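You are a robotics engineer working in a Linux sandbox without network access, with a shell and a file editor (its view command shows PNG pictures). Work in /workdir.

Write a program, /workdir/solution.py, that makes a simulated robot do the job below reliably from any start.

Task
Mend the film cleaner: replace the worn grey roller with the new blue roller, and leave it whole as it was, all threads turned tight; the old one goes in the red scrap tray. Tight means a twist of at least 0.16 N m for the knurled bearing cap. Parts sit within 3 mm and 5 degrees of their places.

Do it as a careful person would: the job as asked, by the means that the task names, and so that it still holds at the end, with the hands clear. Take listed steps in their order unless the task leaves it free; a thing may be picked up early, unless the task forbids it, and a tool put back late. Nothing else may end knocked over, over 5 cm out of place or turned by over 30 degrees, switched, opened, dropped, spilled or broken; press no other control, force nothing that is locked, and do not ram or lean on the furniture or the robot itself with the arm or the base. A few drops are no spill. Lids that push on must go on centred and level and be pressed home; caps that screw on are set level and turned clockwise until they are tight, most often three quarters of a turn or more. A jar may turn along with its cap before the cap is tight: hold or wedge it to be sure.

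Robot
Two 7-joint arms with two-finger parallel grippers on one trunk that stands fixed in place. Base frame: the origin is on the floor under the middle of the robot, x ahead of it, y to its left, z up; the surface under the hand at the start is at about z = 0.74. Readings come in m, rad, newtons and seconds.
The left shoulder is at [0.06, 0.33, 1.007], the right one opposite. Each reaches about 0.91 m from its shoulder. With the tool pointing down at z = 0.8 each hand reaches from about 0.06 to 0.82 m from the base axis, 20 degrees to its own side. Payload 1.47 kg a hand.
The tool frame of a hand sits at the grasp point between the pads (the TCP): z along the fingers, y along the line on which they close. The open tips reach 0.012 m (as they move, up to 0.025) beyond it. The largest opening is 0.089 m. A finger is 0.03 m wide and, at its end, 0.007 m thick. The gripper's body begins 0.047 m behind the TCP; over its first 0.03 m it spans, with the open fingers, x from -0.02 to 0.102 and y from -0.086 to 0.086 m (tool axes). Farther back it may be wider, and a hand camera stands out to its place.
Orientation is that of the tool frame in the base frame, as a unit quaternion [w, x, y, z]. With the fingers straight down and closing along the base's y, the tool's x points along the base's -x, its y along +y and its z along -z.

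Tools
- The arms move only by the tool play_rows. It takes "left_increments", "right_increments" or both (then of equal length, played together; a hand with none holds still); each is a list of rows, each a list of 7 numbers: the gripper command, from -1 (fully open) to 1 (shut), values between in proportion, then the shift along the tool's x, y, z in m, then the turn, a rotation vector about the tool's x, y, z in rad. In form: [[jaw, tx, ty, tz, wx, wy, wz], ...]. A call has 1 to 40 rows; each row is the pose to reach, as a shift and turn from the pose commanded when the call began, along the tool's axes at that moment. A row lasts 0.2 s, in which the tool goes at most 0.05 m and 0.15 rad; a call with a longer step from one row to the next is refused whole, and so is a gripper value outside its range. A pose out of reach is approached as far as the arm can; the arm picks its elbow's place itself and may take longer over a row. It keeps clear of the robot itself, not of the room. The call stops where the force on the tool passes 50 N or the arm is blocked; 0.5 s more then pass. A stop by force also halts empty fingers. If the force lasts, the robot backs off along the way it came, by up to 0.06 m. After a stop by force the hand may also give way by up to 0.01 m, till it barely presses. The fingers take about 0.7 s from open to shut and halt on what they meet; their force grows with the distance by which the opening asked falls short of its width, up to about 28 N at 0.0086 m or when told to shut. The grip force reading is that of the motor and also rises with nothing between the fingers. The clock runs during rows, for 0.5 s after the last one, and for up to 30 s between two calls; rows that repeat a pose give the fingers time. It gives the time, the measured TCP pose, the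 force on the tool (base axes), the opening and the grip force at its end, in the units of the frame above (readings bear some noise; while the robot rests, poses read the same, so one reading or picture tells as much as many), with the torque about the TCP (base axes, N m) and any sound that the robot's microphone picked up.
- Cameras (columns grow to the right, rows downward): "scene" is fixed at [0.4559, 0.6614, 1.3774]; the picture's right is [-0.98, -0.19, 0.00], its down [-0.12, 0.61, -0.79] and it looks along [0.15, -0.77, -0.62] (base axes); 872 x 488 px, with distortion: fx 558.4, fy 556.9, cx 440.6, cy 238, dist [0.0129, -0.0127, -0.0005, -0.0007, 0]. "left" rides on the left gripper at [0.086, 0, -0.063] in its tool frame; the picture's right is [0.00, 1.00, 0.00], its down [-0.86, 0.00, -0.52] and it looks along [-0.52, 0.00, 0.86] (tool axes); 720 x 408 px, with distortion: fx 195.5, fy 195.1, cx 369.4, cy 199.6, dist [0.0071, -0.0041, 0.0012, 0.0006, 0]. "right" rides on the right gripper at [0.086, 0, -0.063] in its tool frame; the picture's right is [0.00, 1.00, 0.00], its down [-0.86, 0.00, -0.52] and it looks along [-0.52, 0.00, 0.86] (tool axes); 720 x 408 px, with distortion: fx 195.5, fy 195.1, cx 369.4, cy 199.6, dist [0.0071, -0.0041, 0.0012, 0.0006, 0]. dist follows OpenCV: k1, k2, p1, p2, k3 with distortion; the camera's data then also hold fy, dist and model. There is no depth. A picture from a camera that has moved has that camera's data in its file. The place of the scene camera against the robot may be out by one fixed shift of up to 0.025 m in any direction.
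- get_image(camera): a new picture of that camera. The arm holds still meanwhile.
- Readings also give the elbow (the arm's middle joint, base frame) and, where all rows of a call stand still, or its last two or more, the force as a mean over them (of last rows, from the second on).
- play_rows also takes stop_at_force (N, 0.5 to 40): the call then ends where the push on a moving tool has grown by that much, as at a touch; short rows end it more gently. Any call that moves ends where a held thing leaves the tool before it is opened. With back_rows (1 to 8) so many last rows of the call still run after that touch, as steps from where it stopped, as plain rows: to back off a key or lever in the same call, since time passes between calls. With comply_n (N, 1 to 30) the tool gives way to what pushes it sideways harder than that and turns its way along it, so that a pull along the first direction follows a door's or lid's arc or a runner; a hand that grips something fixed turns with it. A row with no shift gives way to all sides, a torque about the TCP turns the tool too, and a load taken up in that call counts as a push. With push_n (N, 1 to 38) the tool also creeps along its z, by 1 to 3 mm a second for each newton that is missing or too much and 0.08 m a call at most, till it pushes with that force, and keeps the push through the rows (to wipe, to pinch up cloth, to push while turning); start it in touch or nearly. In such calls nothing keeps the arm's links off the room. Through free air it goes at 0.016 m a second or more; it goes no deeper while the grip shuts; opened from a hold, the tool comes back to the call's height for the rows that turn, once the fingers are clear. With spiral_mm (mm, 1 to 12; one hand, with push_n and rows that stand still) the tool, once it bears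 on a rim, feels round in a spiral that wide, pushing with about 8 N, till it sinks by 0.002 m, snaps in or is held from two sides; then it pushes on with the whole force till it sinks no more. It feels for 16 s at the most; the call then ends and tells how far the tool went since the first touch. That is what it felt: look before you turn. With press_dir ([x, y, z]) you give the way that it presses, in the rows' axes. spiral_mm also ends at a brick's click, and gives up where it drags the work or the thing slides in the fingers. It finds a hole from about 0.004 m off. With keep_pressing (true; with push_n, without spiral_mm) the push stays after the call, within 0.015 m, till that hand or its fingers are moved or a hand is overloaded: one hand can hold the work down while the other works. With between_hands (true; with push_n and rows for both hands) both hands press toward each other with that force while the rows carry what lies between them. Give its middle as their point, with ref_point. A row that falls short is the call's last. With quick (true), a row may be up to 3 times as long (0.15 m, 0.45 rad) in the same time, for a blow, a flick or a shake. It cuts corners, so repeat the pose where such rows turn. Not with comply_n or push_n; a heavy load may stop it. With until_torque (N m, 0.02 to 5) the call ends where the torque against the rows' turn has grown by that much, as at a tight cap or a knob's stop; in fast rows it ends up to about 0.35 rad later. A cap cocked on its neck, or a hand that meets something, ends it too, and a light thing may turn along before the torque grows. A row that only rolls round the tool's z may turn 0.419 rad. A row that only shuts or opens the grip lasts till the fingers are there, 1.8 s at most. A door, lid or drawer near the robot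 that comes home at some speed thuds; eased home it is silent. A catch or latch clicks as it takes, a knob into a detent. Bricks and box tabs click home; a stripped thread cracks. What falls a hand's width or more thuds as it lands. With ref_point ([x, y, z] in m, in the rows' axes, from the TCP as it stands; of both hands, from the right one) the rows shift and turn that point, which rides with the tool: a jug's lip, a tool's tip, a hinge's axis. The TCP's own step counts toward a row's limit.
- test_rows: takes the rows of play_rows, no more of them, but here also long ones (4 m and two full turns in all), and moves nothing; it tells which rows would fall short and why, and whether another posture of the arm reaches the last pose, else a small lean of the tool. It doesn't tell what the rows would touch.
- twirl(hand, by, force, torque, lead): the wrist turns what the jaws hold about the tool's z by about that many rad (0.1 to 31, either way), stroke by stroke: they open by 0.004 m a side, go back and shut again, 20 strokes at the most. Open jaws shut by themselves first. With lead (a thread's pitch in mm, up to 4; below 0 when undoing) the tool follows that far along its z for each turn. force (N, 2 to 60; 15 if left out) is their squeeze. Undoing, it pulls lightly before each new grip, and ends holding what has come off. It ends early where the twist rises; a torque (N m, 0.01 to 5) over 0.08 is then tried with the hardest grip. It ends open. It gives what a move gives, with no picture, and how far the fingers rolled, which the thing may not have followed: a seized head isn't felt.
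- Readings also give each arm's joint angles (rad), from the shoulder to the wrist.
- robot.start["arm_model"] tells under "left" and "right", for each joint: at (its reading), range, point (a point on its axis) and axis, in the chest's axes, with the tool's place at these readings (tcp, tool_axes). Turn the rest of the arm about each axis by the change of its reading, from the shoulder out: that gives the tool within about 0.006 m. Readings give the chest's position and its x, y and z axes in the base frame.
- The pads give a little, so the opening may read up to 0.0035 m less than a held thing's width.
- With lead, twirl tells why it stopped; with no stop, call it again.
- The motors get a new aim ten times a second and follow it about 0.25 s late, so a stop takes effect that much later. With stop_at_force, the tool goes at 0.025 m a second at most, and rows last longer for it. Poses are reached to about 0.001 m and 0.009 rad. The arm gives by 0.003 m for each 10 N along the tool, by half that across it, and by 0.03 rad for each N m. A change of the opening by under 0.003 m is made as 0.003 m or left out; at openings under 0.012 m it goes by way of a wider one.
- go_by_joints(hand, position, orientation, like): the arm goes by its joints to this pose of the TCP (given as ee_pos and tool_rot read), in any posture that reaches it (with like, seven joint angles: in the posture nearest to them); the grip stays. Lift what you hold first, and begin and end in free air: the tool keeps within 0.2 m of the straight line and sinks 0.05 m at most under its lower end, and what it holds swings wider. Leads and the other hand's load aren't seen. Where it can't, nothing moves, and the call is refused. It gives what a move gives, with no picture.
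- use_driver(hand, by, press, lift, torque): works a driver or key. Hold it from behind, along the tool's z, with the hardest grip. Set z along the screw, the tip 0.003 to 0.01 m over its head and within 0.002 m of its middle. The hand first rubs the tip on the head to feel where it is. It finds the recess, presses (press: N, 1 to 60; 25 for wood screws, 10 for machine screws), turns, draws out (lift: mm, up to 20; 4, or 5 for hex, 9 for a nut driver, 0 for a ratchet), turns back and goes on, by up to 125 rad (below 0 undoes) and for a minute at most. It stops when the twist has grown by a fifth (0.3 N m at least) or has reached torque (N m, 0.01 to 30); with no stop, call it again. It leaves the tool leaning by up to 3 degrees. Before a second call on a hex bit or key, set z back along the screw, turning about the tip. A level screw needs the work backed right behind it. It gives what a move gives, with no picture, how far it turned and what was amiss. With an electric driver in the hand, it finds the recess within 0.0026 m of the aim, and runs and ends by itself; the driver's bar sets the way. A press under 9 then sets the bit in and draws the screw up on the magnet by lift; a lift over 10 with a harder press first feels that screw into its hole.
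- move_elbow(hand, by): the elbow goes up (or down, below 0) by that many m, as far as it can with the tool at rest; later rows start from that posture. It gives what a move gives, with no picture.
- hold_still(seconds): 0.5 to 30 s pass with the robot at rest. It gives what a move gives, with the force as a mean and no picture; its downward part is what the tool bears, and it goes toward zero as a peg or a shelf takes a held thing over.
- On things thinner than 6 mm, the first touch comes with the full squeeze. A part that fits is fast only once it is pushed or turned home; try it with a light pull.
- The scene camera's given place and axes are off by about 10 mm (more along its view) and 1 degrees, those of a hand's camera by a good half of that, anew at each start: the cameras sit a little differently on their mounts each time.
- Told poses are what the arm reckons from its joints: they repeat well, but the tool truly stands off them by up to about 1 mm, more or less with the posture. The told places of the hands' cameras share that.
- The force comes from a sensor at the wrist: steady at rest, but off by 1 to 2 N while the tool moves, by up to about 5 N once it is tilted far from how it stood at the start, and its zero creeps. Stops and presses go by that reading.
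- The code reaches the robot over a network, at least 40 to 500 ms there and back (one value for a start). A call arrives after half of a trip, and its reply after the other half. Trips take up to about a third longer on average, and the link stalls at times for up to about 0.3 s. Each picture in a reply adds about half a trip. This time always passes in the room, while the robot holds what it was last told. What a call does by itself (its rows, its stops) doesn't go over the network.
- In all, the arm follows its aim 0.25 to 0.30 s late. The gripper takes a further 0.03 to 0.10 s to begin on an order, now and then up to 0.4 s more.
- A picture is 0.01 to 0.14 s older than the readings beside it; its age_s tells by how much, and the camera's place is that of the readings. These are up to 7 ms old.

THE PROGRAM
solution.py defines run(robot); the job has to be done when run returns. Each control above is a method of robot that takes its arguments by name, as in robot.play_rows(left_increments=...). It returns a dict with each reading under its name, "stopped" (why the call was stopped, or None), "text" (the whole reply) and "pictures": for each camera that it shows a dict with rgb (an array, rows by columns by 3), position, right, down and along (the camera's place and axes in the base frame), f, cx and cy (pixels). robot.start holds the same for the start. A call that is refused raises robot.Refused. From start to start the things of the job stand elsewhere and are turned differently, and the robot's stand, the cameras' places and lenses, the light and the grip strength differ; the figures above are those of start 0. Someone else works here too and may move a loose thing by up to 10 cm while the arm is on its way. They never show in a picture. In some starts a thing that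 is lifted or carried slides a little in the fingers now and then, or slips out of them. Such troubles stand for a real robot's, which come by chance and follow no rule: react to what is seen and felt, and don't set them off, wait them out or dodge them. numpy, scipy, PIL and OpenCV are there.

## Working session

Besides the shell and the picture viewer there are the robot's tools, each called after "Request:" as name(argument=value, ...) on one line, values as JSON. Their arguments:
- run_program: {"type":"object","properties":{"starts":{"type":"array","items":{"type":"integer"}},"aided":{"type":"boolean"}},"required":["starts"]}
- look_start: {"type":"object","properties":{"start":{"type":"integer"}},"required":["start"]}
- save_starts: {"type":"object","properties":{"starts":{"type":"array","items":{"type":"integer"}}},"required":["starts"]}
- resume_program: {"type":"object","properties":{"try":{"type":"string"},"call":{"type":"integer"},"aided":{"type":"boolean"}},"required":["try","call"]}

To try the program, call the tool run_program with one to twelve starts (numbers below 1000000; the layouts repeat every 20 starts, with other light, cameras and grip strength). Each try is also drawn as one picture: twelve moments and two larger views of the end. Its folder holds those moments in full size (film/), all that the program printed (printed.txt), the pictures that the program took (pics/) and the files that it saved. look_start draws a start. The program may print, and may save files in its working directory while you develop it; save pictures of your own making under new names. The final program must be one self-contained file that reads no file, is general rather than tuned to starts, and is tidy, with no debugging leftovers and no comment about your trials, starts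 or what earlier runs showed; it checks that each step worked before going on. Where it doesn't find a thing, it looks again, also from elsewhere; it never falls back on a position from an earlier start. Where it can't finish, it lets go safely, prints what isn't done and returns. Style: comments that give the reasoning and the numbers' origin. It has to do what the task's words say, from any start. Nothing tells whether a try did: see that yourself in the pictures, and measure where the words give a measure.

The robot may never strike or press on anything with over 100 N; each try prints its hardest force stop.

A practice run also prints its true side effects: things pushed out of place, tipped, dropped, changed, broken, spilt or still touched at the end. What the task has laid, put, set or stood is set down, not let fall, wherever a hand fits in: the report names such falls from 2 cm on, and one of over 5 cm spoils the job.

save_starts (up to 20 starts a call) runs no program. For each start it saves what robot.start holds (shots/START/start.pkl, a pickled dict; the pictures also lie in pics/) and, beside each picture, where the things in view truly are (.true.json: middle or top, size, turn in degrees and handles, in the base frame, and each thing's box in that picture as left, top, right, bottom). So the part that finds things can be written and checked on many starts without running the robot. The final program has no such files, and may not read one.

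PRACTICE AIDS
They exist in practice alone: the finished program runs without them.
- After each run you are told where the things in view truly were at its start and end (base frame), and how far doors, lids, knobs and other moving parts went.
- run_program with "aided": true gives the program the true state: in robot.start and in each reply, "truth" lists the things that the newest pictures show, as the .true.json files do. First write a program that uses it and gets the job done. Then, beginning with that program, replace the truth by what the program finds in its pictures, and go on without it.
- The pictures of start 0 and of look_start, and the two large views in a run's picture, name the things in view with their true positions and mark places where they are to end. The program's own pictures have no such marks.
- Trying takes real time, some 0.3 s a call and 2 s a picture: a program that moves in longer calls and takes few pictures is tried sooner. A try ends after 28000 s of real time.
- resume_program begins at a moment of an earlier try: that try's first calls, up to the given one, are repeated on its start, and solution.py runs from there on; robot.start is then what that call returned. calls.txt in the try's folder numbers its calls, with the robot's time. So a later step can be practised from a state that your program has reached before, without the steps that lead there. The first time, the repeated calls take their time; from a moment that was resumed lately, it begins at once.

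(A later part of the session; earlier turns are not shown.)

```bash
cd /workdir && cp w/sol.py w/old/sol_v5.py && wc w/sol.py && sed -n 1,420p w/sol.py
```

```text
 1062  7215 56320 w/sol.py
"""Mend the film cleaner: swap its worn grey roller for the new blue one.

The roller's axle lies in two slotted studs, each closed by a knurled screw cap. Each hand
unscrews the cap on its side and stands it on the table. The grey roller is laid in the red
tray, the blue one in the slots, and each cap is screwed tight on its own stud again.

Everything is found with the hands' cameras, which are first calibrated on the brass dot that
marks the middle of a cap; heights and the studs' axes are then felt. A step that fails its
check is begun anew by looking for its part, which may have been moved, dropped or toppled.

Units are m, rad, N and N m, in the base frame.
"""
from contextlib import suppress
from functools import partial
from itertools import combinations, product

import cv2
import numpy as np
from scipy import ndimage
from scipy.optimize import least_squares
from scipy.spatial.transform import Rotation

TAU = 2 * np.pi
UP = np.array([0.0, 0.0, 1.0])

# The parts' sizes: the outer ones from their data, the others measured in pictures and by touch.
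CAP_SPACING = 0.21
CAP_WIDTH, CAP_HEIGHT, DOT_RADIUS = 0.035, 0.030, 0.0058
CAP_TOP = 0.069                     # a tight cap's top over the table
PITCH, TURNS = 0.0015, 3            # the caps' thread
ON_THREAD = PITCH * TURNS           # a cap stands this much higher on the start of its thread
AXLE_HEIGHT = 0.033                 # a fitted roller's axis over the table
ROLLER_RADIUS, ROLLER_LENGTH, ROLLER_BEVEL = 0.016, 0.15, 0.0015        # the coloured sleeve alone
TRAY_LENGTH, TRAY_WIDTH, TRAY_HEIGHT, TRAY_FLOOR = 0.28, 0.10, 0.028, 0.004


# ---------------------------------------------------------------- geometry

def unit(v):
    return v / np.linalg.norm(v, axis=-1, keepdims=True)


def level(angle):
    """The level direction(s) of that heading."""
    return np.stack([np.cos(angle), np.sin(angle), np.zeros_like(angle)], -1)


def heading(v):
    return float(np.arctan2(v[1], v[0]))


def spokes(count):
    return level(np.arange(count) * TAU / count)


def at(point, z):
    """The point at height z over or under a point or pose."""
    return np.array([point[0], point[1], z])


def raised(pose, z):
    """The same pose, with its angles, at height z."""
    return np.r_[pose[:2], z, pose[3:]]


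def apart(a, b):
    """Distance as seen from above."""
    return float(np.hypot(a[0] - b[0], a[1] - b[1]))


def askew(a, b):
    """The angle between two lines of these headings."""
    return abs((a - b + TAU / 4) % np.pi - TAU / 4)


def nearest(things, point, within):
    things = [thing for thing in things if apart(thing, point) < within]
    return min(things, key=lambda thing: apart(thing, point), default=None)


def crossing(eye_a, point_a, eye_b, point_b):
    """Where two lines of sight come closest, and by how much they miss each other."""
    ways = np.column_stack([point_a - eye_a, eye_b - point_b])
    s, t = np.linalg.lstsq(ways, eye_b - eye_a, rcond=None)[0]
    a, b = eye_a + s * ways[:, 0], eye_b - t * ways[:, 1]
    return (a + b) / 2, np.linalg.norm(a - b)


def grid(centre, half, pitch):
    """A level square of points."""
    steps = np.arange(-round(half / pitch), round(half / pitch) + 1) * pitch
    return np.stack(np.broadcast_arrays(centre[0] + steps[:, None], centre[1] + steps, centre[2]), -1)


def ring(inner, outer):
    """A ring-shaped mask for filtering pictures; the radii are in pixels."""
    radius = np.hypot(*np.mgrid[-outer:outer + 1, -outer:outer + 1])
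    return ((radius >= inner) & (radius <= outer)).astype(np.uint8)


# ---------------------------------------------------------------- seeing
# Pictures are resampled on a level grid, where things have their true size. The colour limits
# lie between the colours measured on a thing and those on what is round it.

class View:
    """A picture with its camera. `mount` corrects the camera's told pose (a shift and a
    rotation vector in its own axes), `gain` its brightness and colour cast."""

    def __init__(self, picture, mount, gain=1.0):
        self.picture, self.gain = picture, gain
        told = Rotation.from_matrix(np.column_stack([picture[k] for k in ("right", "down", "along")]))
        self.eye = picture["position"] + told.apply(mount[:3])
        self.axes = (told * Rotation.from_rotvec(mount[3:])).as_matrix()
        self.focal = np.array([picture["f"], picture.get("fy", picture["f"])])
        self.middle = np.array([picture["cx"], picture["cy"]])
        self.size = np.array(picture["rgb"].shape[1::-1])

    def rgb(self):
        return (self.picture["rgb"] * self.gain).astype(np.float32)

    def distort(self, xy):
        k1, k2, p1, p2, k3 = self.picture.get("dist", np.zeros(5))
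        x, y = xy[..., 0], xy[..., 1]
        r2 = x * x + y * y
        radial = 1 + r2 * (k1 + r2 * (k2 + r2 * k3))
        return np.stack([x * radial + 2 * p1 * x * y + p2 * (r2 + 2 * x * x),
                         y * radial + 2 * p2 * x * y + p1 * (r2 + 2 * y * y)], -1)

    def project(self, points):
        local = (points - self.eye) @ self.axes
        limit = 0.6 * self.size / self.focal        # the lens model holds only near the picture
        xy = np.clip(local[..., :2] / np.maximum(local[..., 2:], 1e-4), -limit, limit)
        return self.distort(xy) * self.focal + self.middle

    def rays(self, pixels):
        xy = seen = (pixels - self.middle) / self.focal
        for _ in range(8):                          # undo the distortion step by step
            xy = xy + seen - self.distort(xy)
        return unit(np.concatenate([xy, np.ones_like(xy[..., :1])], -1) @ self.axes.T)

    def on_plane(self, pixels, z):
        rays = self.rays(pixels)
        return self.eye + rays * (z - self.eye[2]) / np.minimum(rays[..., 2:], -0.01)

    def sample(self, points):
        """The colours at a 2-D array of points; NaN outside the picture."""
        pixels = self.project(points).astype(np.float32)
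        return cv2.remap(self.rgb(), pixels, None, cv2.INTER_LINEAR, borderValue=(np.nan,) * 3)


def find_dots(view, around, reach):
    """The caps' dots within `reach` of a point, taken to lie at that point's height.

    Seen from straight above, a dot is brighter and yellower than the whole ring of dark knob
    11 to 12 mm from its middle. Both are ratios, so the light doesn't matter."""
    points = grid(around, reach + 0.014, 0.001)
    rgb = view.sample(points)
    log = np.log(cv2.GaussianBlur(np.nan_to_num(rgb), (0, 0), 1.2) + 10)        # 10 quiets the grain
    red, yellow, knob = log[..., 0], log[..., 0] - log[..., 2], ring(11, 12)
    brighter = cv2.erode(red, ring(0, 2)) - cv2.dilate(red, knob)
    yellower = cv2.dilate(yellow, ring(0, 5)) - cv2.dilate(yellow, knob)
    in_view = cv2.dilate(np.isnan(rgb[..., 0]).astype(np.uint8), knob) == 0
    score = np.where((brighter > 0.1) & (yellower > 0.05) & in_view, brighter + yellower, 0)
    peaks = (score > 0.45) & (score == ndimage.maximum_filter(score, 25))
    dots = [centre_dot(view, point) for point in points[peaks]]
    return [dot for dot in dots if dot is not None]


def centre_dot(view, dot):
    """The middle of the dot's edge, traced on spokes; None unless it is round and of its size."""
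    ways, radii = spokes(36), np.arange(0.002, 0.0105, 0.00025)
    for _ in range(3):
        red = view.sample(dot + ways[:, None] * radii[:, None])[..., 0]
        fall = -ndimage.gaussian_filter1d(red, 1.5, axis=1, order=1, mode="nearest")
        weight = np.maximum(fall - fall.max(1, keepdims=True) / 2, 1e-9)
        edge = weight @ radii / weight.sum(1)
        shift = 2 * edge @ ways / len(ways)
        if not np.linalg.norm(shift) < DOT_RADIUS:
            return None
        dot = dot + shift
    is_round = np.std(edge - ways @ shift) < 0.0008         # about a pixel
    return dot if is_round and 0.65 < edge.mean() / DOT_RADIUS < 1.5 else None


def find_cleaners(view, around, reach):
    """The middle and heading of each pair of dots that lie as far apart as the two studs."""
    return [np.r_[(a + b) / 2, heading(a - b)] for a, b in combinations(find_dots(view, around, reach), 2)
            if abs(apart(a, b) - CAP_SPACING) < 0.025]      # an uncalibrated view's scale is a tenth off


def brass_patches(view, around, reach):
    """Each patch of brass near a point, as its points a millimetre apart."""
    points = grid(around, reach, 0.001)
    r, g, b = np.moveaxis(np.nan_to_num(view.sample(points)) + 5, -1, 0)
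    brass = ndimage.binary_opening((g > 1.2 * b) & (r < 2 * g), ring(0, 2))
    labels, count = ndimage.label(ndimage.binary_closing(brass, ring(0, 3)))        # across a highlight
    return [points[labels == label] for label in range(1, count + 1)]


def find_toppled_caps(view, around, reach):
    """The middle of each patch as large as a cap's brass neck, which is 13 by 27 mm from the side."""
    return [patch.mean(0) for patch in brass_patches(view, around, reach) if 200 < len(patch) < 1500]


def knob_side(view, neck):
    """The heading from a toppled cap's neck to its knob, seen from straight above; None if the
    neck shows round, for the cap is then upside down."""
    def unlike_knob(side):
        """The knob is a cold, dark grey. Its tint tells more than its brightness, which shade alters."""
        r, g, b = view.sample(grid(neck + CAP_HEIGHT / 2 * level(side), 0.006, 0.001)).mean((0, 1)) + 1
        return abs(np.log(g / 60)) + 3 * abs(np.log(b / r) - 0.14)

    patch = min(brass_patches(view, neck, 0.025), key=lambda patch: apart(patch.mean(0), neck))
    spread, ways = np.linalg.eigh(np.cov(patch[:, :2].T))
    if spread[0] > 0.6 * spread[1]:     # their ratio is 0.23 from the side, 1 from the end
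        return None
    return min(heading(ways[:, 0]), heading(-ways[:, 0]), key=unlike_knob)


def calibrate(sightings, dot, height_doubt):
    """The camera's mount and a dot's place from (picture, pixel) sightings of that dot.

    Each term is divided by its expected size: 6 mm and half a degree for the mount, as the
    cameras' data say, and 0.2 mm plus 1 mrad for a line of sight."""
    def misfit(x):
        terms = [x[:3] / 0.006, x[3:6] / 0.009, (x[6:] - dot) / [0.03, 0.03, height_doubt]]
        for picture, pixel in sightings:
            view = View(picture, x[:6])
            line = x[6:] - view.eye
            terms.append(np.cross(view.rays(pixel), line) / (0.0002 + 0.001 * np.linalg.norm(line)))
        return np.concatenate(terms)

    x = least_squares(misfit, np.r_[np.zeros(6), dot], loss="soft_l1", x_scale=0.005).x
    return x[:6], x[6:]


def blueness(rgb):
    """With the worn roller balanced to a grey of 120, this is 60 on the new roller in full
    light, 25 in the fingers' shade and 0 or less elsewhere, even on a bluish table."""
    return rgb[..., 2] - 1.35 * rgb[..., 1]


def likeness(rgb, colour):
    """From 0 to 1, how well each pixel suits the blue roller, the red tray or the grey roller."""
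    r, g, b = np.moveaxis(rgb + 5, -1, 0)
    if colour == "blue":
        return np.clip((blueness(rgb) - 10) / 15, 0, 1)
    if colour == "red":
        return np.clip((r - g - abs(g - b) - 15) / 25, 0, 1)        # g - b takes brass and wood out
    # The cleaner's plate is a grey 0.13 colder than the roller's, and its highlights are brighter.
    tint = np.hypot(np.log(r / b) - 0.03, np.log(r / g) - 0.015)
    return np.clip((0.14 - tint) / 0.06, 0, 1) * (g > 45) * (g < 190)


def find_bars(colour, view, around, reach):
    """x, y, z and heading of each roller or tray of that colour near a point, taken to lie at
    that point's height. Seen from straight above, the colour has to fill the thing's rectangle
    and to be missing from a band round it; a perfect match scores 1, a half-hidden one 0.5."""
    length, width = (TRAY_LENGTH, TRAY_WIDTH) if colour == "red" else (ROLLER_LENGTH, 2 * ROLLER_RADIUS)
    points = grid(around, reach + length / 2, 0.002)
    like = likeness(cv2.GaussianBlur(np.nan_to_num(view.sample(points)), (0, 0), 0.8), colour)
    offsets, angles, scores = grid(np.zeros(3), 0.65 * length, 0.002), np.arange(90) * np.pi / 90, []
    for angle in angles:
        beyond = np.maximum(abs(offsets @ level(angle)) - length / 2,
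                            abs(offsets @ level(angle + TAU / 4)) - width / 2)
        inside = np.interp(beyond, [-0.004, 0], [1, 0])
        band = np.interp(beyond, [0, 0.004, 0.02], [0, 1, 0])
        scores.append(cv2.filter2D(like, -1, inside / inside.sum() - band / band.sum()))
    best = np.max(scores, 0)
    # What stands over the grid looks stretched away from the camera, so of nearly equal matches
    # the nearest is right: each centimetre of distance costs 0.01.
    rank = best - np.linalg.norm((points - view.eye)[..., :2], axis=-1)
    peaks = (best > 0.55) & (rank == ndimage.maximum_filter(rank, 41))
    return list(np.column_stack([points[peaks], angles[np.argmax(scores, 0)[peaks]]]))


def roomiest_grips(view, cap, axis):
    """Places and facings for taking a toppled cap, those with most bare, bluish table under the
    fingertips first. Of equally roomy ones, those square to the cap's axis come first."""
    def room(grip):
        """Each open fingertip is 30 by 7 mm and 27 mm from the middle; 3 mm are added all round."""
        place, facing = grip
        along, across = np.meshgrid(np.linspace(-0.018, 0.018, 19), np.outer([-1, 1], np.linspace(0.024, 0.037, 7)))
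        rgb = view.sample(place + along[..., None] * level(facing) + across[..., None] * level(facing + TAU / 4))
        return np.mean((rgb[..., 2] > 1.3 * rgb[..., 0]) & (blueness(rgb) < 10))

    facings = axis + np.radians([turn + side for turn in (0, 15, -15, 30, -30, 45) for side in (0, 90)])
    grips = [(cap + shift * level(facing), facing) for facing in facings for shift in (0, 0.007, -0.007)]
    return sorted(grips, key=room, reverse=True)


def measure_blue_roller(view, guess):
    """The blue roller's exact x, y, z, heading and slope near a guess of the first four, or None.

    Its outline and that of a cylinder of its size must reach equally far in each direction of
    the picture, which holds however much of its middle the fingers hide. A slope within the
    picture's error of 0.04 rad is told as 0."""
    blue = cv2.GaussianBlur(blueness(view.rgb()), (0, 0), 0.8)
    solid = cv2.dilate(cv2.erode(blue, ring(0, 2)), ring(0, 4)) > 13                # half that in shade
    halfway = (cv2.dilate(blue, ring(0, 3)) + cv2.erode(blue, ring(0, 3))) / 2      # up a blurred edge
    pixels = np.argwhere(solid & (blue > np.clip(halfway, 5, 35)))[:, ::-1]
    offsets = view.on_plane(pixels, guess[2]) - guess[:3]
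    pixels = pixels[(abs(offsets @ level(guess[3])) < ROLLER_LENGTH)
                    & (abs(offsets @ level(guess[3] + TAU / 4)) < 2 * ROLLER_RADIUS)]
    if len(pixels) < 500:                               # from close by it fills thousands
        return None
    ends = view.project(guess[:3] + np.outer([0.05, -0.05], level(guess[3])))
    ways = level(heading(ends[1] - ends[0]) + np.arange(72) * TAU / 72)[:, :2].T
    reach = (pixels @ ways).max(0) + 0.4                # the edge lies beyond the pixels' middles
    doubt = np.array([0.02, 0.02, 0.01, 0.2, 0.05])     # of the guess

    def misfit(x):
        *centre, angle, slope = np.r_[guess[:4], 0] + x * doubt
        axis, side = np.cos(slope) * level(angle) + np.sin(slope) * UP, level(angle + TAU / 4)
        circle = spokes(48)[:, :2] @ [side, np.cross(axis, side)]
        rims = [end * (ROLLER_LENGTH / 2 - ROLLER_BEVEL + cut) * axis + (ROLLER_RADIUS - cut) * circle
                for end in (-1, 1) for cut in (0, ROLLER_BEVEL)]
        return np.r_[(view.project(centre + np.vstack(rims)) @ ways).max(0) - reach, x]

    fit = least_squares(misfit, np.zeros(5), loss="soft_l1")
    roller = np.r_[guess[:4], 0] + fit.x * doubt
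    roller[4] *= abs(roller[4]) > 0.04
    return roller if np.mean(abs(fit.fun)) < 2 else None        # pixels


# ---------------------------------------------------------------- moving

JAW_SPAN, CAMERA_OFFSET = 0.089, 0.086      # from the robot's data
TIP_REACH = 0.024                           # shut fingertips beyond the TCP, measured by touch
LOOSE = 0.054                               # an opening that leaves 10 mm beside a cap or a roller
ROLL_STEP = 0.41                            # a row may roll by 0.419 rad
# The wrist's roll is counted from where the camera faces away from the shoulder, which is the
# last joint's dead zone. These bounds keep about 0.4 rad clear of that joint's stops.
ROLL_MIN, ROLL_MAX = 0.69, TAU - 0.69
STROKE = ROLL_MAX - ROLL_MIN
# Forces that end a move. The sensor errs by up to 2 N while the tool moves: TOUCH is just over
# that, and RUB also lets a finger or a part slide along what it grazes.
TOUCH, RUB = 3, 6


class Failed(Exception):
    """A step didn't work; the message says what was seen or felt."""


class Lost(Failed):
    """A thing wasn't found."""


def attitude(pose):
    """The tool's orientation. A pose is x, y, z, the heading that the hand's camera faces, and
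    the lean from straight down as the x and y of a rotation vector."""
    return Rotation.from_rotvec([pose[4], pose[5], 0]) * Rotation.from_euler("yz", [np.pi, pose[3]])


class Hand:
    """An arm with its gripper and camera, moved by poses in the base frame."""

    def __init__(self, robot, name):
        self.robot, self.name, self.reply = robot, name, robot.start
        self.side = 1 if name == "left" else -1
        self.shoulder = np.add(robot.start["chest position"], robot.start["arm_model"][name]["point"][0])
        self.home = self.shoulder + [0.5, 0.16 * self.side, -0.06]      # out of the other arm's way
        # `pose` is where the tool is meant to be. Rows count from the pose last commanded, which
        # the robot doesn't tell; `aim` is the reckoning of that.
        self.pose = self.aim = self.measured()
        self.opening, self.holding = JAW_SPAN, False
        self.mount, self.gain = np.zeros(6), 1.0

    def read(self, key):
        return np.array(self.reply[f"{self.name}_{key}"])

    def look(self):
        return View(self.robot.get_image(camera=self.name)["pictures"][self.name], self.mount, self.gain)

    def roll(self, point, facing):
        return (facing - heading(point[:3] - self.shoulder)) % TAU

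    def either_roll(self, point, facing):
        """The roll for that facing if the wrist allows it, else for the opposite one."""
        roll = self.roll(point, facing)
        return roll if ROLL_MIN < roll < ROLL_MAX else (roll + np.pi) % TAU

    def pose_at(self, point, roll, lean=(0, 0)):
        return np.r_[point[:3], heading(point[:3] - self.shoulder) + roll, lean[:2]]

    def measured(self):
        point, tool = self.read("ee_pos"), Rotation.from_quat(np.roll(self.read("tool_rot"), -1))
        axis = tool.apply(UP)
        lean = np.arccos(min(1, -axis[2])) * level(heading(axis) - TAU / 4)
        facing = heading((Rotation.from_rotvec(-lean) * tool).apply([-1, 0, 0]))
        return self.pose_at(point, self.roll(point, facing), lean)

    def reaches(self, pose):
        """By the arm's model, the wrist lies 0.247 m behind the TCP and 0.076 m off the tool's
        axis, and the straight arm spans 0.649 m; 0.019 m of that are kept in hand."""
        axis = attitude(pose).apply(UP)
        line = pose[:3] - 0.247 * axis - self.shoulder
        return np.hypot(line @ axis, np.linalg.norm(np.cross(line, axis)) - 0.076) < 0.63

    def astride(self, centre, facing, depth, slope=0.0):
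        """The pose that is square to a rod, with that `depth` beyond the TCP and the camera
        facing along it. Far out, the hand leans round the rod to reach it."""
        roll = self.either_roll(centre, facing)
        for angle in sorted(np.linspace(-0.4, 0.4, 41), key=abs):
            pose = self.pose_at(centre, roll, angle * level(facing) + slope * level(facing - TAU / 4))
            # Leaning lowers one fingertip, about 0.02 m to the side, so the grip gets shallower.
            pose[:3] -= attitude(pose).apply(UP) * (depth + 0.02 * abs(angle))
            if self.reaches(pose):
                return pose
        raise Failed(f"the place is beyond the {self.name} hand's reach")

    def play(self, poses, **options):
        """Run through the poses, rest on the last, and tell whether a stop ended that early."""
        back, jaw = attitude(self.aim).inv(), 1 - 2 * self.opening / JAW_SPAN
        rows = [np.r_[jaw, back.apply(pose[:3] - self.aim[:3]), (back * attitude(pose)).as_rotvec()].tolist()
                for pose in [*poses, poses[-1]]]
        self.reply = self.robot.play_rows(**{f"{self.name}_increments": rows}, **options)
        stopped, measured = self.reply["stopped"], self.measured()
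        error = measured - poses[-1]
        astray = np.linalg.norm(error[:3]) > 0.02 or np.linalg.norm(error[3:]) > 0.06       # more than it gives
```

```bash
cd /workdir && sed -n 420,760p w/sol.py
```

```text
        astray = np.linalg.norm(error[:3]) > 0.02 or np.linalg.norm(error[3:]) > 0.06       # more than it gives
        if stopped and "row's line" in stopped:         # a touch, always sought straight up or down
            self.pose = self.aim = raised(poses[-1], measured[2])
        elif stopped or astray or "push_n" in options:
            self.pose = self.aim = measured
        else:       # an open hand shows errors of the reckoning; a third at a time evens out the noise
            self.pose, self.aim = poses[-1], poses[-1] + (0 if self.opening == 0 else error / 3)
        if self.holding and self.read("width") < 0.022:     # the thinnest part is 0.03 m
            self.holding = False
            raise Failed("the part slipped out of the fingers")
        if (stopped or astray) and not options:
            raise Failed(stopped or f"the {self.name} hand fell short of its pose")
        return bool(stopped)

    def go(self, pose):
        """Move straight through free air: within a row's limits of 0.05 m and 0.15 rad and a
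        call's limit of 40 rows, and gently with a load."""
        way, step = pose - self.pose, 0.025 if self.holding else 0.04
        rows = max(1, np.linalg.norm(way[:3]) / step, np.linalg.norm(way[3:]) / 0.135)
        poses = np.linspace(self.pose, pose, int(np.ceil(rows)) + 1)[1:]
        for first in range(0, len(poses), 39):
            self.play(poses[first:first + 39])
        self.settle()

    def settle(self):
        """Make up for an error of the reckoning, which a push leaves at up to a centimetre."""
        if np.linalg.norm((self.measured() - self.pose)[:3]) > 0.002:       # twice the arm's accuracy
            self.aim = self.measured()
            self.play([self.pose])
            if np.linalg.norm((self.measured() - self.pose)[:3]) > 0.008:
                raise Failed(f"the {self.name} hand can't get to its pose")

    def rise_to(self, z):
        self.go(raised(self.pose, z))

    def travel(self, pose, z):
        """Go there without passing lower than z on the way."""
        if self.pose[2] < z - 0.002:
            self.rise_to(z)
        if pose[2] < z - 0.002:
            self.go(raised(pose, z))
        self.go(pose)

    def feel(self, z, force):
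        """Creep up or down to z, 4 mm a row; True if that much force stopped it sooner."""
        rows = min(39, int(abs(z - self.pose[2]) / 0.004) + 1)
        return self.play(np.linspace(self.pose, raised(self.pose, z), rows + 1)[1:], stop_at_force=force)

    def lift(self, z):
        """Raise a roller to z. Its 2.4 N and its rubbing in two slots add up, and a jolt may stop
        the hand even so. It is caught only if the pull lasts 5 mm higher, which would make 16 N."""
        while self.pose[2] < z and self.feel(z, 2 * RUB):
            self.play([raised(self.pose, self.pose[2] + 0.005)])
            if self.read("ft_force")[2] < -2 * RUB:
                raise Failed("the roller is caught on something")

    def level_out(self, roller):
        """Lean until the held roller, of that heading and slope, is level."""
        self.go(self.pose + np.r_[np.zeros(4), roller[4] * level(roller[3] + TAU / 4)[:2]])

    def screw(self, angle, step=ROLL_STEP, **options):
        """Turn anticlockwise, rising as a cap's thread does; True if a stop ended that early."""
        end = self.pose + [0, 0, PITCH * angle / TAU, angle, 0, 0]
        return self.play(np.linspace(self.pose, end, int(np.ceil(abs(angle) / step)) + 1), **options)

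    def open(self, opening):
        self.holding = False
        if opening != self.opening:
            self.opening = opening
            self.play([self.aim])

    def straddle(self, poses, z, deeper=0.0):
        """Lower the fingers round a part, at the first of these poses where they get down far
        enough to grip it. From one pose to the next they go by way of height z."""
        self.open(LOOSE)
        for pose in poses:
            self.go(raised(pose, self.pose[2]))
            if not self.feel(pose[2] - deeper, RUB):
                return
            if self.pose[2] < pose[2] + 0.004:          # the tips stand on something low,
                self.rise_to(self.pose[2] + 0.004)      # and reach 3 mm farther as they shut
                return
            self.rise_to(z)
        raise Failed("the fingers land on something beside the part")

    def grip(self, *widths):
        """Shut on a part of this width, or between two. The pads give, so it may read 3.5 mm thinner."""
        self.open(0)
        if not min(widths) - 0.005 < self.read("width") < max(widths) + 0.003:
            raise Failed(f"the fingers shut to {self.read('width'):.4f} m, not to {max(widths)} m")
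        self.holding = True

    def regrip(self, point, roll):
        """Free the fingers, spin them round a standing cap and take it with the TCP at `point`."""
        self.open(max(self.opening, CAP_WIDTH + 0.012))
        start, end = np.r_[point, self.pose[3], 0, 0], self.pose_at(point, roll)
        self.play(np.linspace(start, end, int(np.ceil(abs(end[3] - start[3]) / ROLL_STEP)) + 1))
        self.settle()
        self.grip(CAP_WIDTH)

    def is_wound_up(self):
        """Working close to the shoulder, the upper arm tips back, and the first and third joints
        drift against each other towards their stops; 1.4 rad is about half of the way."""
        joints = self.read("joint angles")
        return joints[1] < 0 or abs(joints[2]) > 1.4

    def rest(self, z):
        """Clear the work by way of height z, and unwind the arm."""
        if np.linalg.norm(self.pose[:3] - self.home) < 0.01:
            return
        roll = np.clip(self.roll(self.pose, self.pose[3]), ROLL_MIN, ROLL_MAX)
        home = self.pose_at(self.home, roll)
        if self.pose[2] < self.home[2]:
            with suppress(Failed):      # a wound-up arm may fall short; the joints' move mends that
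                self.travel(home, z)
        if self.pose[2] < z - 0.002:
            raise Failed(f"the {self.name} hand can't rise from the work")
        elbow_up = np.array([self.side * (roll - home[3]), 0.3, 0, 1.8, 0, 1.1, self.side * (roll - np.pi)])
        self.reply = self.robot.go_by_joints(hand=self.name, position=self.home.tolist(), like=elbow_up.tolist(),
                                             orientation=np.roll(attitude(home).as_quat(), 1).tolist())
        self.pose = self.aim = self.measured()


# ---------------------------------------------------------------- the job

# The TCP over a cap's top and a roller's axis: the pads then cover the knob, or reach well past
# the roller's widest part, while their tips stay clear of the plate and of the roller's rest.
CAP_GRIP, ROLLER_GRIP = 0.003, 0.011
TIGHT, SNUG = 0.16, 0.26            # the task's least twist, and one just short of the thread's hard stop
TRIES = 6
# Where to look for a thing, ahead and outward of where it is expected: near by first. A picture
# covers about 0.3 m each way.
LOOKOUTS = (0, 0.07), (0, -0.07), (-0.12, 0), (0, 0.2), (0, -0.2), (0.12, 0), (-0.2, -0.35), (-0.2, 0.35)


class Job:
    def __init__(self, robot):
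        self.robot = robot
        self.hands = self.left, self.right = Hand(robot, "left"), Hand(robot, "right")
        self.table = 0.74           # as told, until it is felt
        self.studs = {}             # for each hand: the dot of its cap when that is tight,
        self.seen_studs = {}        # the same as it looks from where that hand fits a roller,
        self.caps = {}              # and where that dot was last
        self.rollers = {}           # for each colour: x, y, z and heading, as last known,
        self.snags = {}             # and the places where the fingers would take something else along
        self.tray = None

    @property
    def carry_z(self):
        """The TCP's height with a load. The studs and a fitted roller stand 0.049 m high, a cap
        hangs 0.033 m under the TCP, and 0.011 m are left for a part that slides in the fingers.
        Loads go no higher, so that one that slips out doesn't fall far."""
        return self.table + 0.093

    @property
    def clear_z(self):
        """The TCP's height at which the fingertips pass 0.02 m over everything."""
        return self.table + CAP_TOP + TIP_REACH + 0.02

    def other(self, hand):
        return self.right if hand is self.left else self.left

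    def other_cap(self, hand):
        return self.caps.get(self.other(hand), self.studs[self.other(hand)])

    def outward(self, hand):
        """The direction along the roller's axis towards this hand's stud."""
        return level(heading(self.studs[hand] - self.studs[self.other(hand)]))

    def front(self):
        """The direction across the roller's axis towards the robot."""
        return np.cross(UP, self.outward(self.left))

    def seat(self):
        """x, y, z and heading of a roller that lies in the slots."""
        middle = at(sum(self.studs.values()) / 2, self.table + AXLE_HEIGHT)
        return np.r_[middle, heading(self.outward(self.left))]

    # ------------------------------------------------------------ looking for things

    def survey(self, hand, point):
        """A picture from 0.2 m over a point, or as near to that as the arm moves with ease:
        neither folded up, nor stretched out, nor swung across the chest."""
        out = np.clip(apart(point, hand.shoulder) - 0.04, 0.46, 0.6)
        place = hand.shoulder + out * level(np.clip(heading(point[:3] - hand.shoulder), -1, 1))
        hand.open(JAW_SPAN)
        roll = ROLL_MIN if hand is self.left else ROLL_MAX
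        hand.travel(hand.pose_at(at(place, point[2] + 0.2), roll), self.clear_z)
        return hand.look()

    def on_leaflet(self, view, thing):
        """Whether a thing may be only its picture on the leaflet. Those show more than 0.13 m
        behind the cleaner's axis, with white paper round them."""
        behind = self.studs and (self.seat()[:3] - thing[:3]) @ self.front() > 0.13
        return behind and np.mean(view.sample(grid(thing, 0.1, 0.005))[..., 1] > 160) > 0.04

    def seek(self, hand, name, find, around, but=()):
        """Look from one place after another until two lines of sight to a thing meet just over
        the table, which gives its height too. Look-alikes at the places `but` are passed over."""
        sightings = []
        for ahead, aside in LOOKOUTS:
            place = around[:3] + [ahead, aside * hand.side, 0]
            if apart(place, self.other(hand).pose) < 0.3:       # each hand is 0.12 m in radius
                continue
            view = self.survey(hand, place)
            things = [thing for thing in find(view, place, 0.3) if not self.on_leaflet(view, thing)]
            things.sort(key=lambda thing: apart(thing, around))
            for thing, (eye, earlier) in product(things, sightings):
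                point, miss = crossing(view.eye, thing[:3], eye, earlier[:3])
                is_sure = apart(eye, view.eye) > 0.05 and miss < 0.01 and abs(point[2] - around[2]) < 0.05
                if is_sure and nearest(but, point, 0.03) is None:
                    return np.r_[point, thing[3:]]
            sightings += [(view.eye, thing) for thing in things]
        raise Lost(f"the {name} is nowhere to be seen")

    def approach(self, hand, name, find, thing, hover, but=()):
        """Go to the pose `hover(thing)` and return the thing as it is seen from there. It may
        have been moved or have fallen elsewhere; then it is sought anew."""
        for _ in range(TRIES):
            hand.travel(hover(thing), self.clear_z)
            seen = nearest(find(hand.look(), thing[:3], 0.04), thing, 0.02)
            if seen is not None:
                return seen
            thing = self.seek(hand, name, find, thing, but)
        raise Lost(f"the {name} isn't where it seems to be from above")

    def locate_cleaner(self, hand):
        """Find both studs roughly, beginning in the middle of where both hands reach."""
        middle = at((self.left.shoulder + self.right.shoulder) / 2 + [0.55, 0, 0], self.table + CAP_TOP)
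        cleaner = self.seek(hand, "film cleaner", find_cleaners, middle)
        for each in self.hands:
            self.studs[each] = cleaner[:3] + each.side * level(cleaner[3] % np.pi) * CAP_SPACING / 2

    def measure_cap(self, hand):
        """Find this hand's cap exactly, and calibrate its camera on it.

        The camera may sit a centimetre off its told place, while the fits need a millimetre.
        That error turns with the wrist and the dot stays, so views from all round part the two.
        The dot's height, which they can't part from the camera's, is felt with the fingertips."""
        sightings, top, height_doubt = [], self.studs[hand], 0.01

        def sight(pose):
            hand.go(pose)
            view = hand.look()
            dot = nearest(find_dots(view, top, 0.05), top, 0.05)
            if dot is None:
                self.studs[hand] = self.seek(hand, "cap", find_dots, top, [self.other_cap(hand)])
                raise Failed("the cap's dot isn't in the close picture")
            sightings.append((view.picture, view.project(dot)))
            hand.mount, dot = calibrate(sightings, top, height_doubt)
            return dot

        first, last = (ROLL_MIN, ROLL_MAX)[::hand.side]
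        hand.open(JAW_SPAN)
        top = sight(hand.pose_at(top + 0.12 * UP - 0.05 * level(heading(top - hand.shoulder)), first))
        top = sight(hand.pose_at(top + 0.07 * UP, np.pi))
        hand.open(0)
        hand.go(hand.pose_at(top + 0.06 * UP, first))
        if not hand.feel(top[2], TOUCH):
            raise Failed("the fingertips didn't meet the cap")
        top, height_doubt = at(top, hand.pose[2] - TIP_REACH), 0.0001
        hand.mount, top = calibrate(sightings, top, height_doubt)
        hand.rise_to(hand.pose[2] + 0.006)
        hand.open(JAW_SPAN)
        for roll, height in ((first, 0.03), (np.pi, 0.006), (last, 0.006)):
            top = sight(hand.pose_at(top + height * UP, roll))
        # Last, the dot is put where the end of a held roller's sleeve will show, so that what
        # is left of the camera's error is the same for both, and cancels when the roller is aimed.
        outward = self.outward(hand)
        top = sight(hand.astride(top - 0.07 * outward, heading(-outward), ROLLER_GRIP))
        picture, pixel = sightings[-1]
        self.seen_studs[hand] = View(picture, hand.mount).on_plane(pixel, top[2])
        self.studs[hand] = self.caps[hand] = top
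        self.table = top[2] - CAP_TOP
        # The middle two thirds of the worn roller's sleeve serve as a grey card.
        strip = at(top, self.table + AXLE_HEIGHT) - np.outer(np.linspace(0.055, 0.155, 100), outward)
        hand.gain = 120 / np.nanmedian(View(sightings[0][0], hand.mount).sample(strip[None])[0], axis=0)

    def free_spot(self, hand, ahead, radius):
        """A bare bit of table at least that far in front of this hand's stud."""
        spots = [at(self.studs[hand], self.table) + (ahead + more) * self.front() + aside * self.outward(hand)
                 for more in (0, 0.04) for aside in (-0.04, 0, 0.05, -0.1, 0.1)]
        view = self.survey(hand, spots[0])
        for spot in spots:      # over 4 mm, shade changes a colour by a few percent, an edge by far more
            log = np.log(cv2.GaussianBlur(view.sample(grid(spot, radius, 0.002)), (0, 0), 1) + 10)
            if np.max(np.hypot(*np.gradient(log, axis=(0, 1)))) < 0.06:
                return spot
        raise Failed("there is no bare spot in front of the cleaner")

    # ------------------------------------------------------------ the caps

    def cap_stands(self, hand, rise):
        """Whether the cap between the fingers stands `rise` over its tight place. The camera sees
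        the dot 52 degrees from above, so 2.5 mm of height shift it by 3.2 mm."""
        place = self.studs[hand] + rise * UP
        return nearest(find_dots(hand.look(), place, 0.02), place, 0.0032) is not None

    def straddle_cap(self, hand, top, rolls):
        hand.straddle([hand.pose_at(top + CAP_GRIP * UP, roll) for roll in rolls], self.clear_z)

    def set_cap_down(self, hand, spot, roll, by_z):
        self.caps[hand] = top = spot + CAP_HEIGHT * UP
        hand.travel(hand.pose_at(top + 0.02 * UP, roll), by_z)
        if not hand.feel(top[2] - 0.008, TOUCH):        # any deeper, the fingertips would meet the table
            raise Failed("the cap didn't meet the table")
        hand.open(0.06)

    def unscrew(self, hand):
        """Turn the cap stroke by stroke until it lifts off its stud; four strokes cover the thread."""
        for stroke in range(8):
            rise = min(ON_THREAD, PITCH * stroke * STROKE / TAU)
            hand.regrip(self.studs[hand] + (CAP_GRIP + rise) * UP, ROLL_MIN)
            before = hand.measured()
            hand.screw(STROKE)
            # The cap pulls the yielding hand onto its axis along the line on which the fingers
            # close; the lines at the two ends of a stroke cross, and so fix that axis.
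            ends = np.array([before, hand.measured()])
            lines = level(ends[:, 3] + TAU / 4)[:, :2]
            axis = np.linalg.solve(lines, np.sum(lines * ends[:, :2], axis=1))
            self.studs[hand] = at(axis, self.studs[hand][2])
            if (stroke + 1) * STROKE > TURNS * TAU and not hand.feel(self.carry_z, RUB):
                return
        raise Failed("the cap doesn't come off its stud")

    def look_down_on_cap(self, hand, near):
        """A view from straight over a toppled cap, the middle of its top, and its knob's side."""
        beside = near - CAMERA_OFFSET * level(heading(near - hand.shoulder))
        hand.travel(hand.pose_at(beside + 0.13 * UP, np.pi), self.clear_z)
        view = hand.look()
        neck = nearest(find_toppled_caps(view, near, 0.05), near, 0.03)
        if neck is None:
            raise Failed("no toppled cap lies under the camera")
        knob = knob_side(view, neck)
        return view, neck if knob is None else neck + 0.009 * level(knob), knob     # half the knob's height

    def stand_cap_up(self, hand):
        """Take a toppled cap to a spot with room for the leaning hand, and turn it upright."""
        spot = self.free_spot(hand, 0.22, 0.06)
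        brass = [*self.studs.values(), self.other_cap(hand)]
        cap = self.seek(hand, "cap", find_toppled_caps, at(self.caps[hand], self.table + CAP_HEIGHT), brass)
        view, cap, knob = self.look_down_on_cap(hand, at(cap, max(cap[2] + 0.003, self.table + CAP_HEIGHT)))
```

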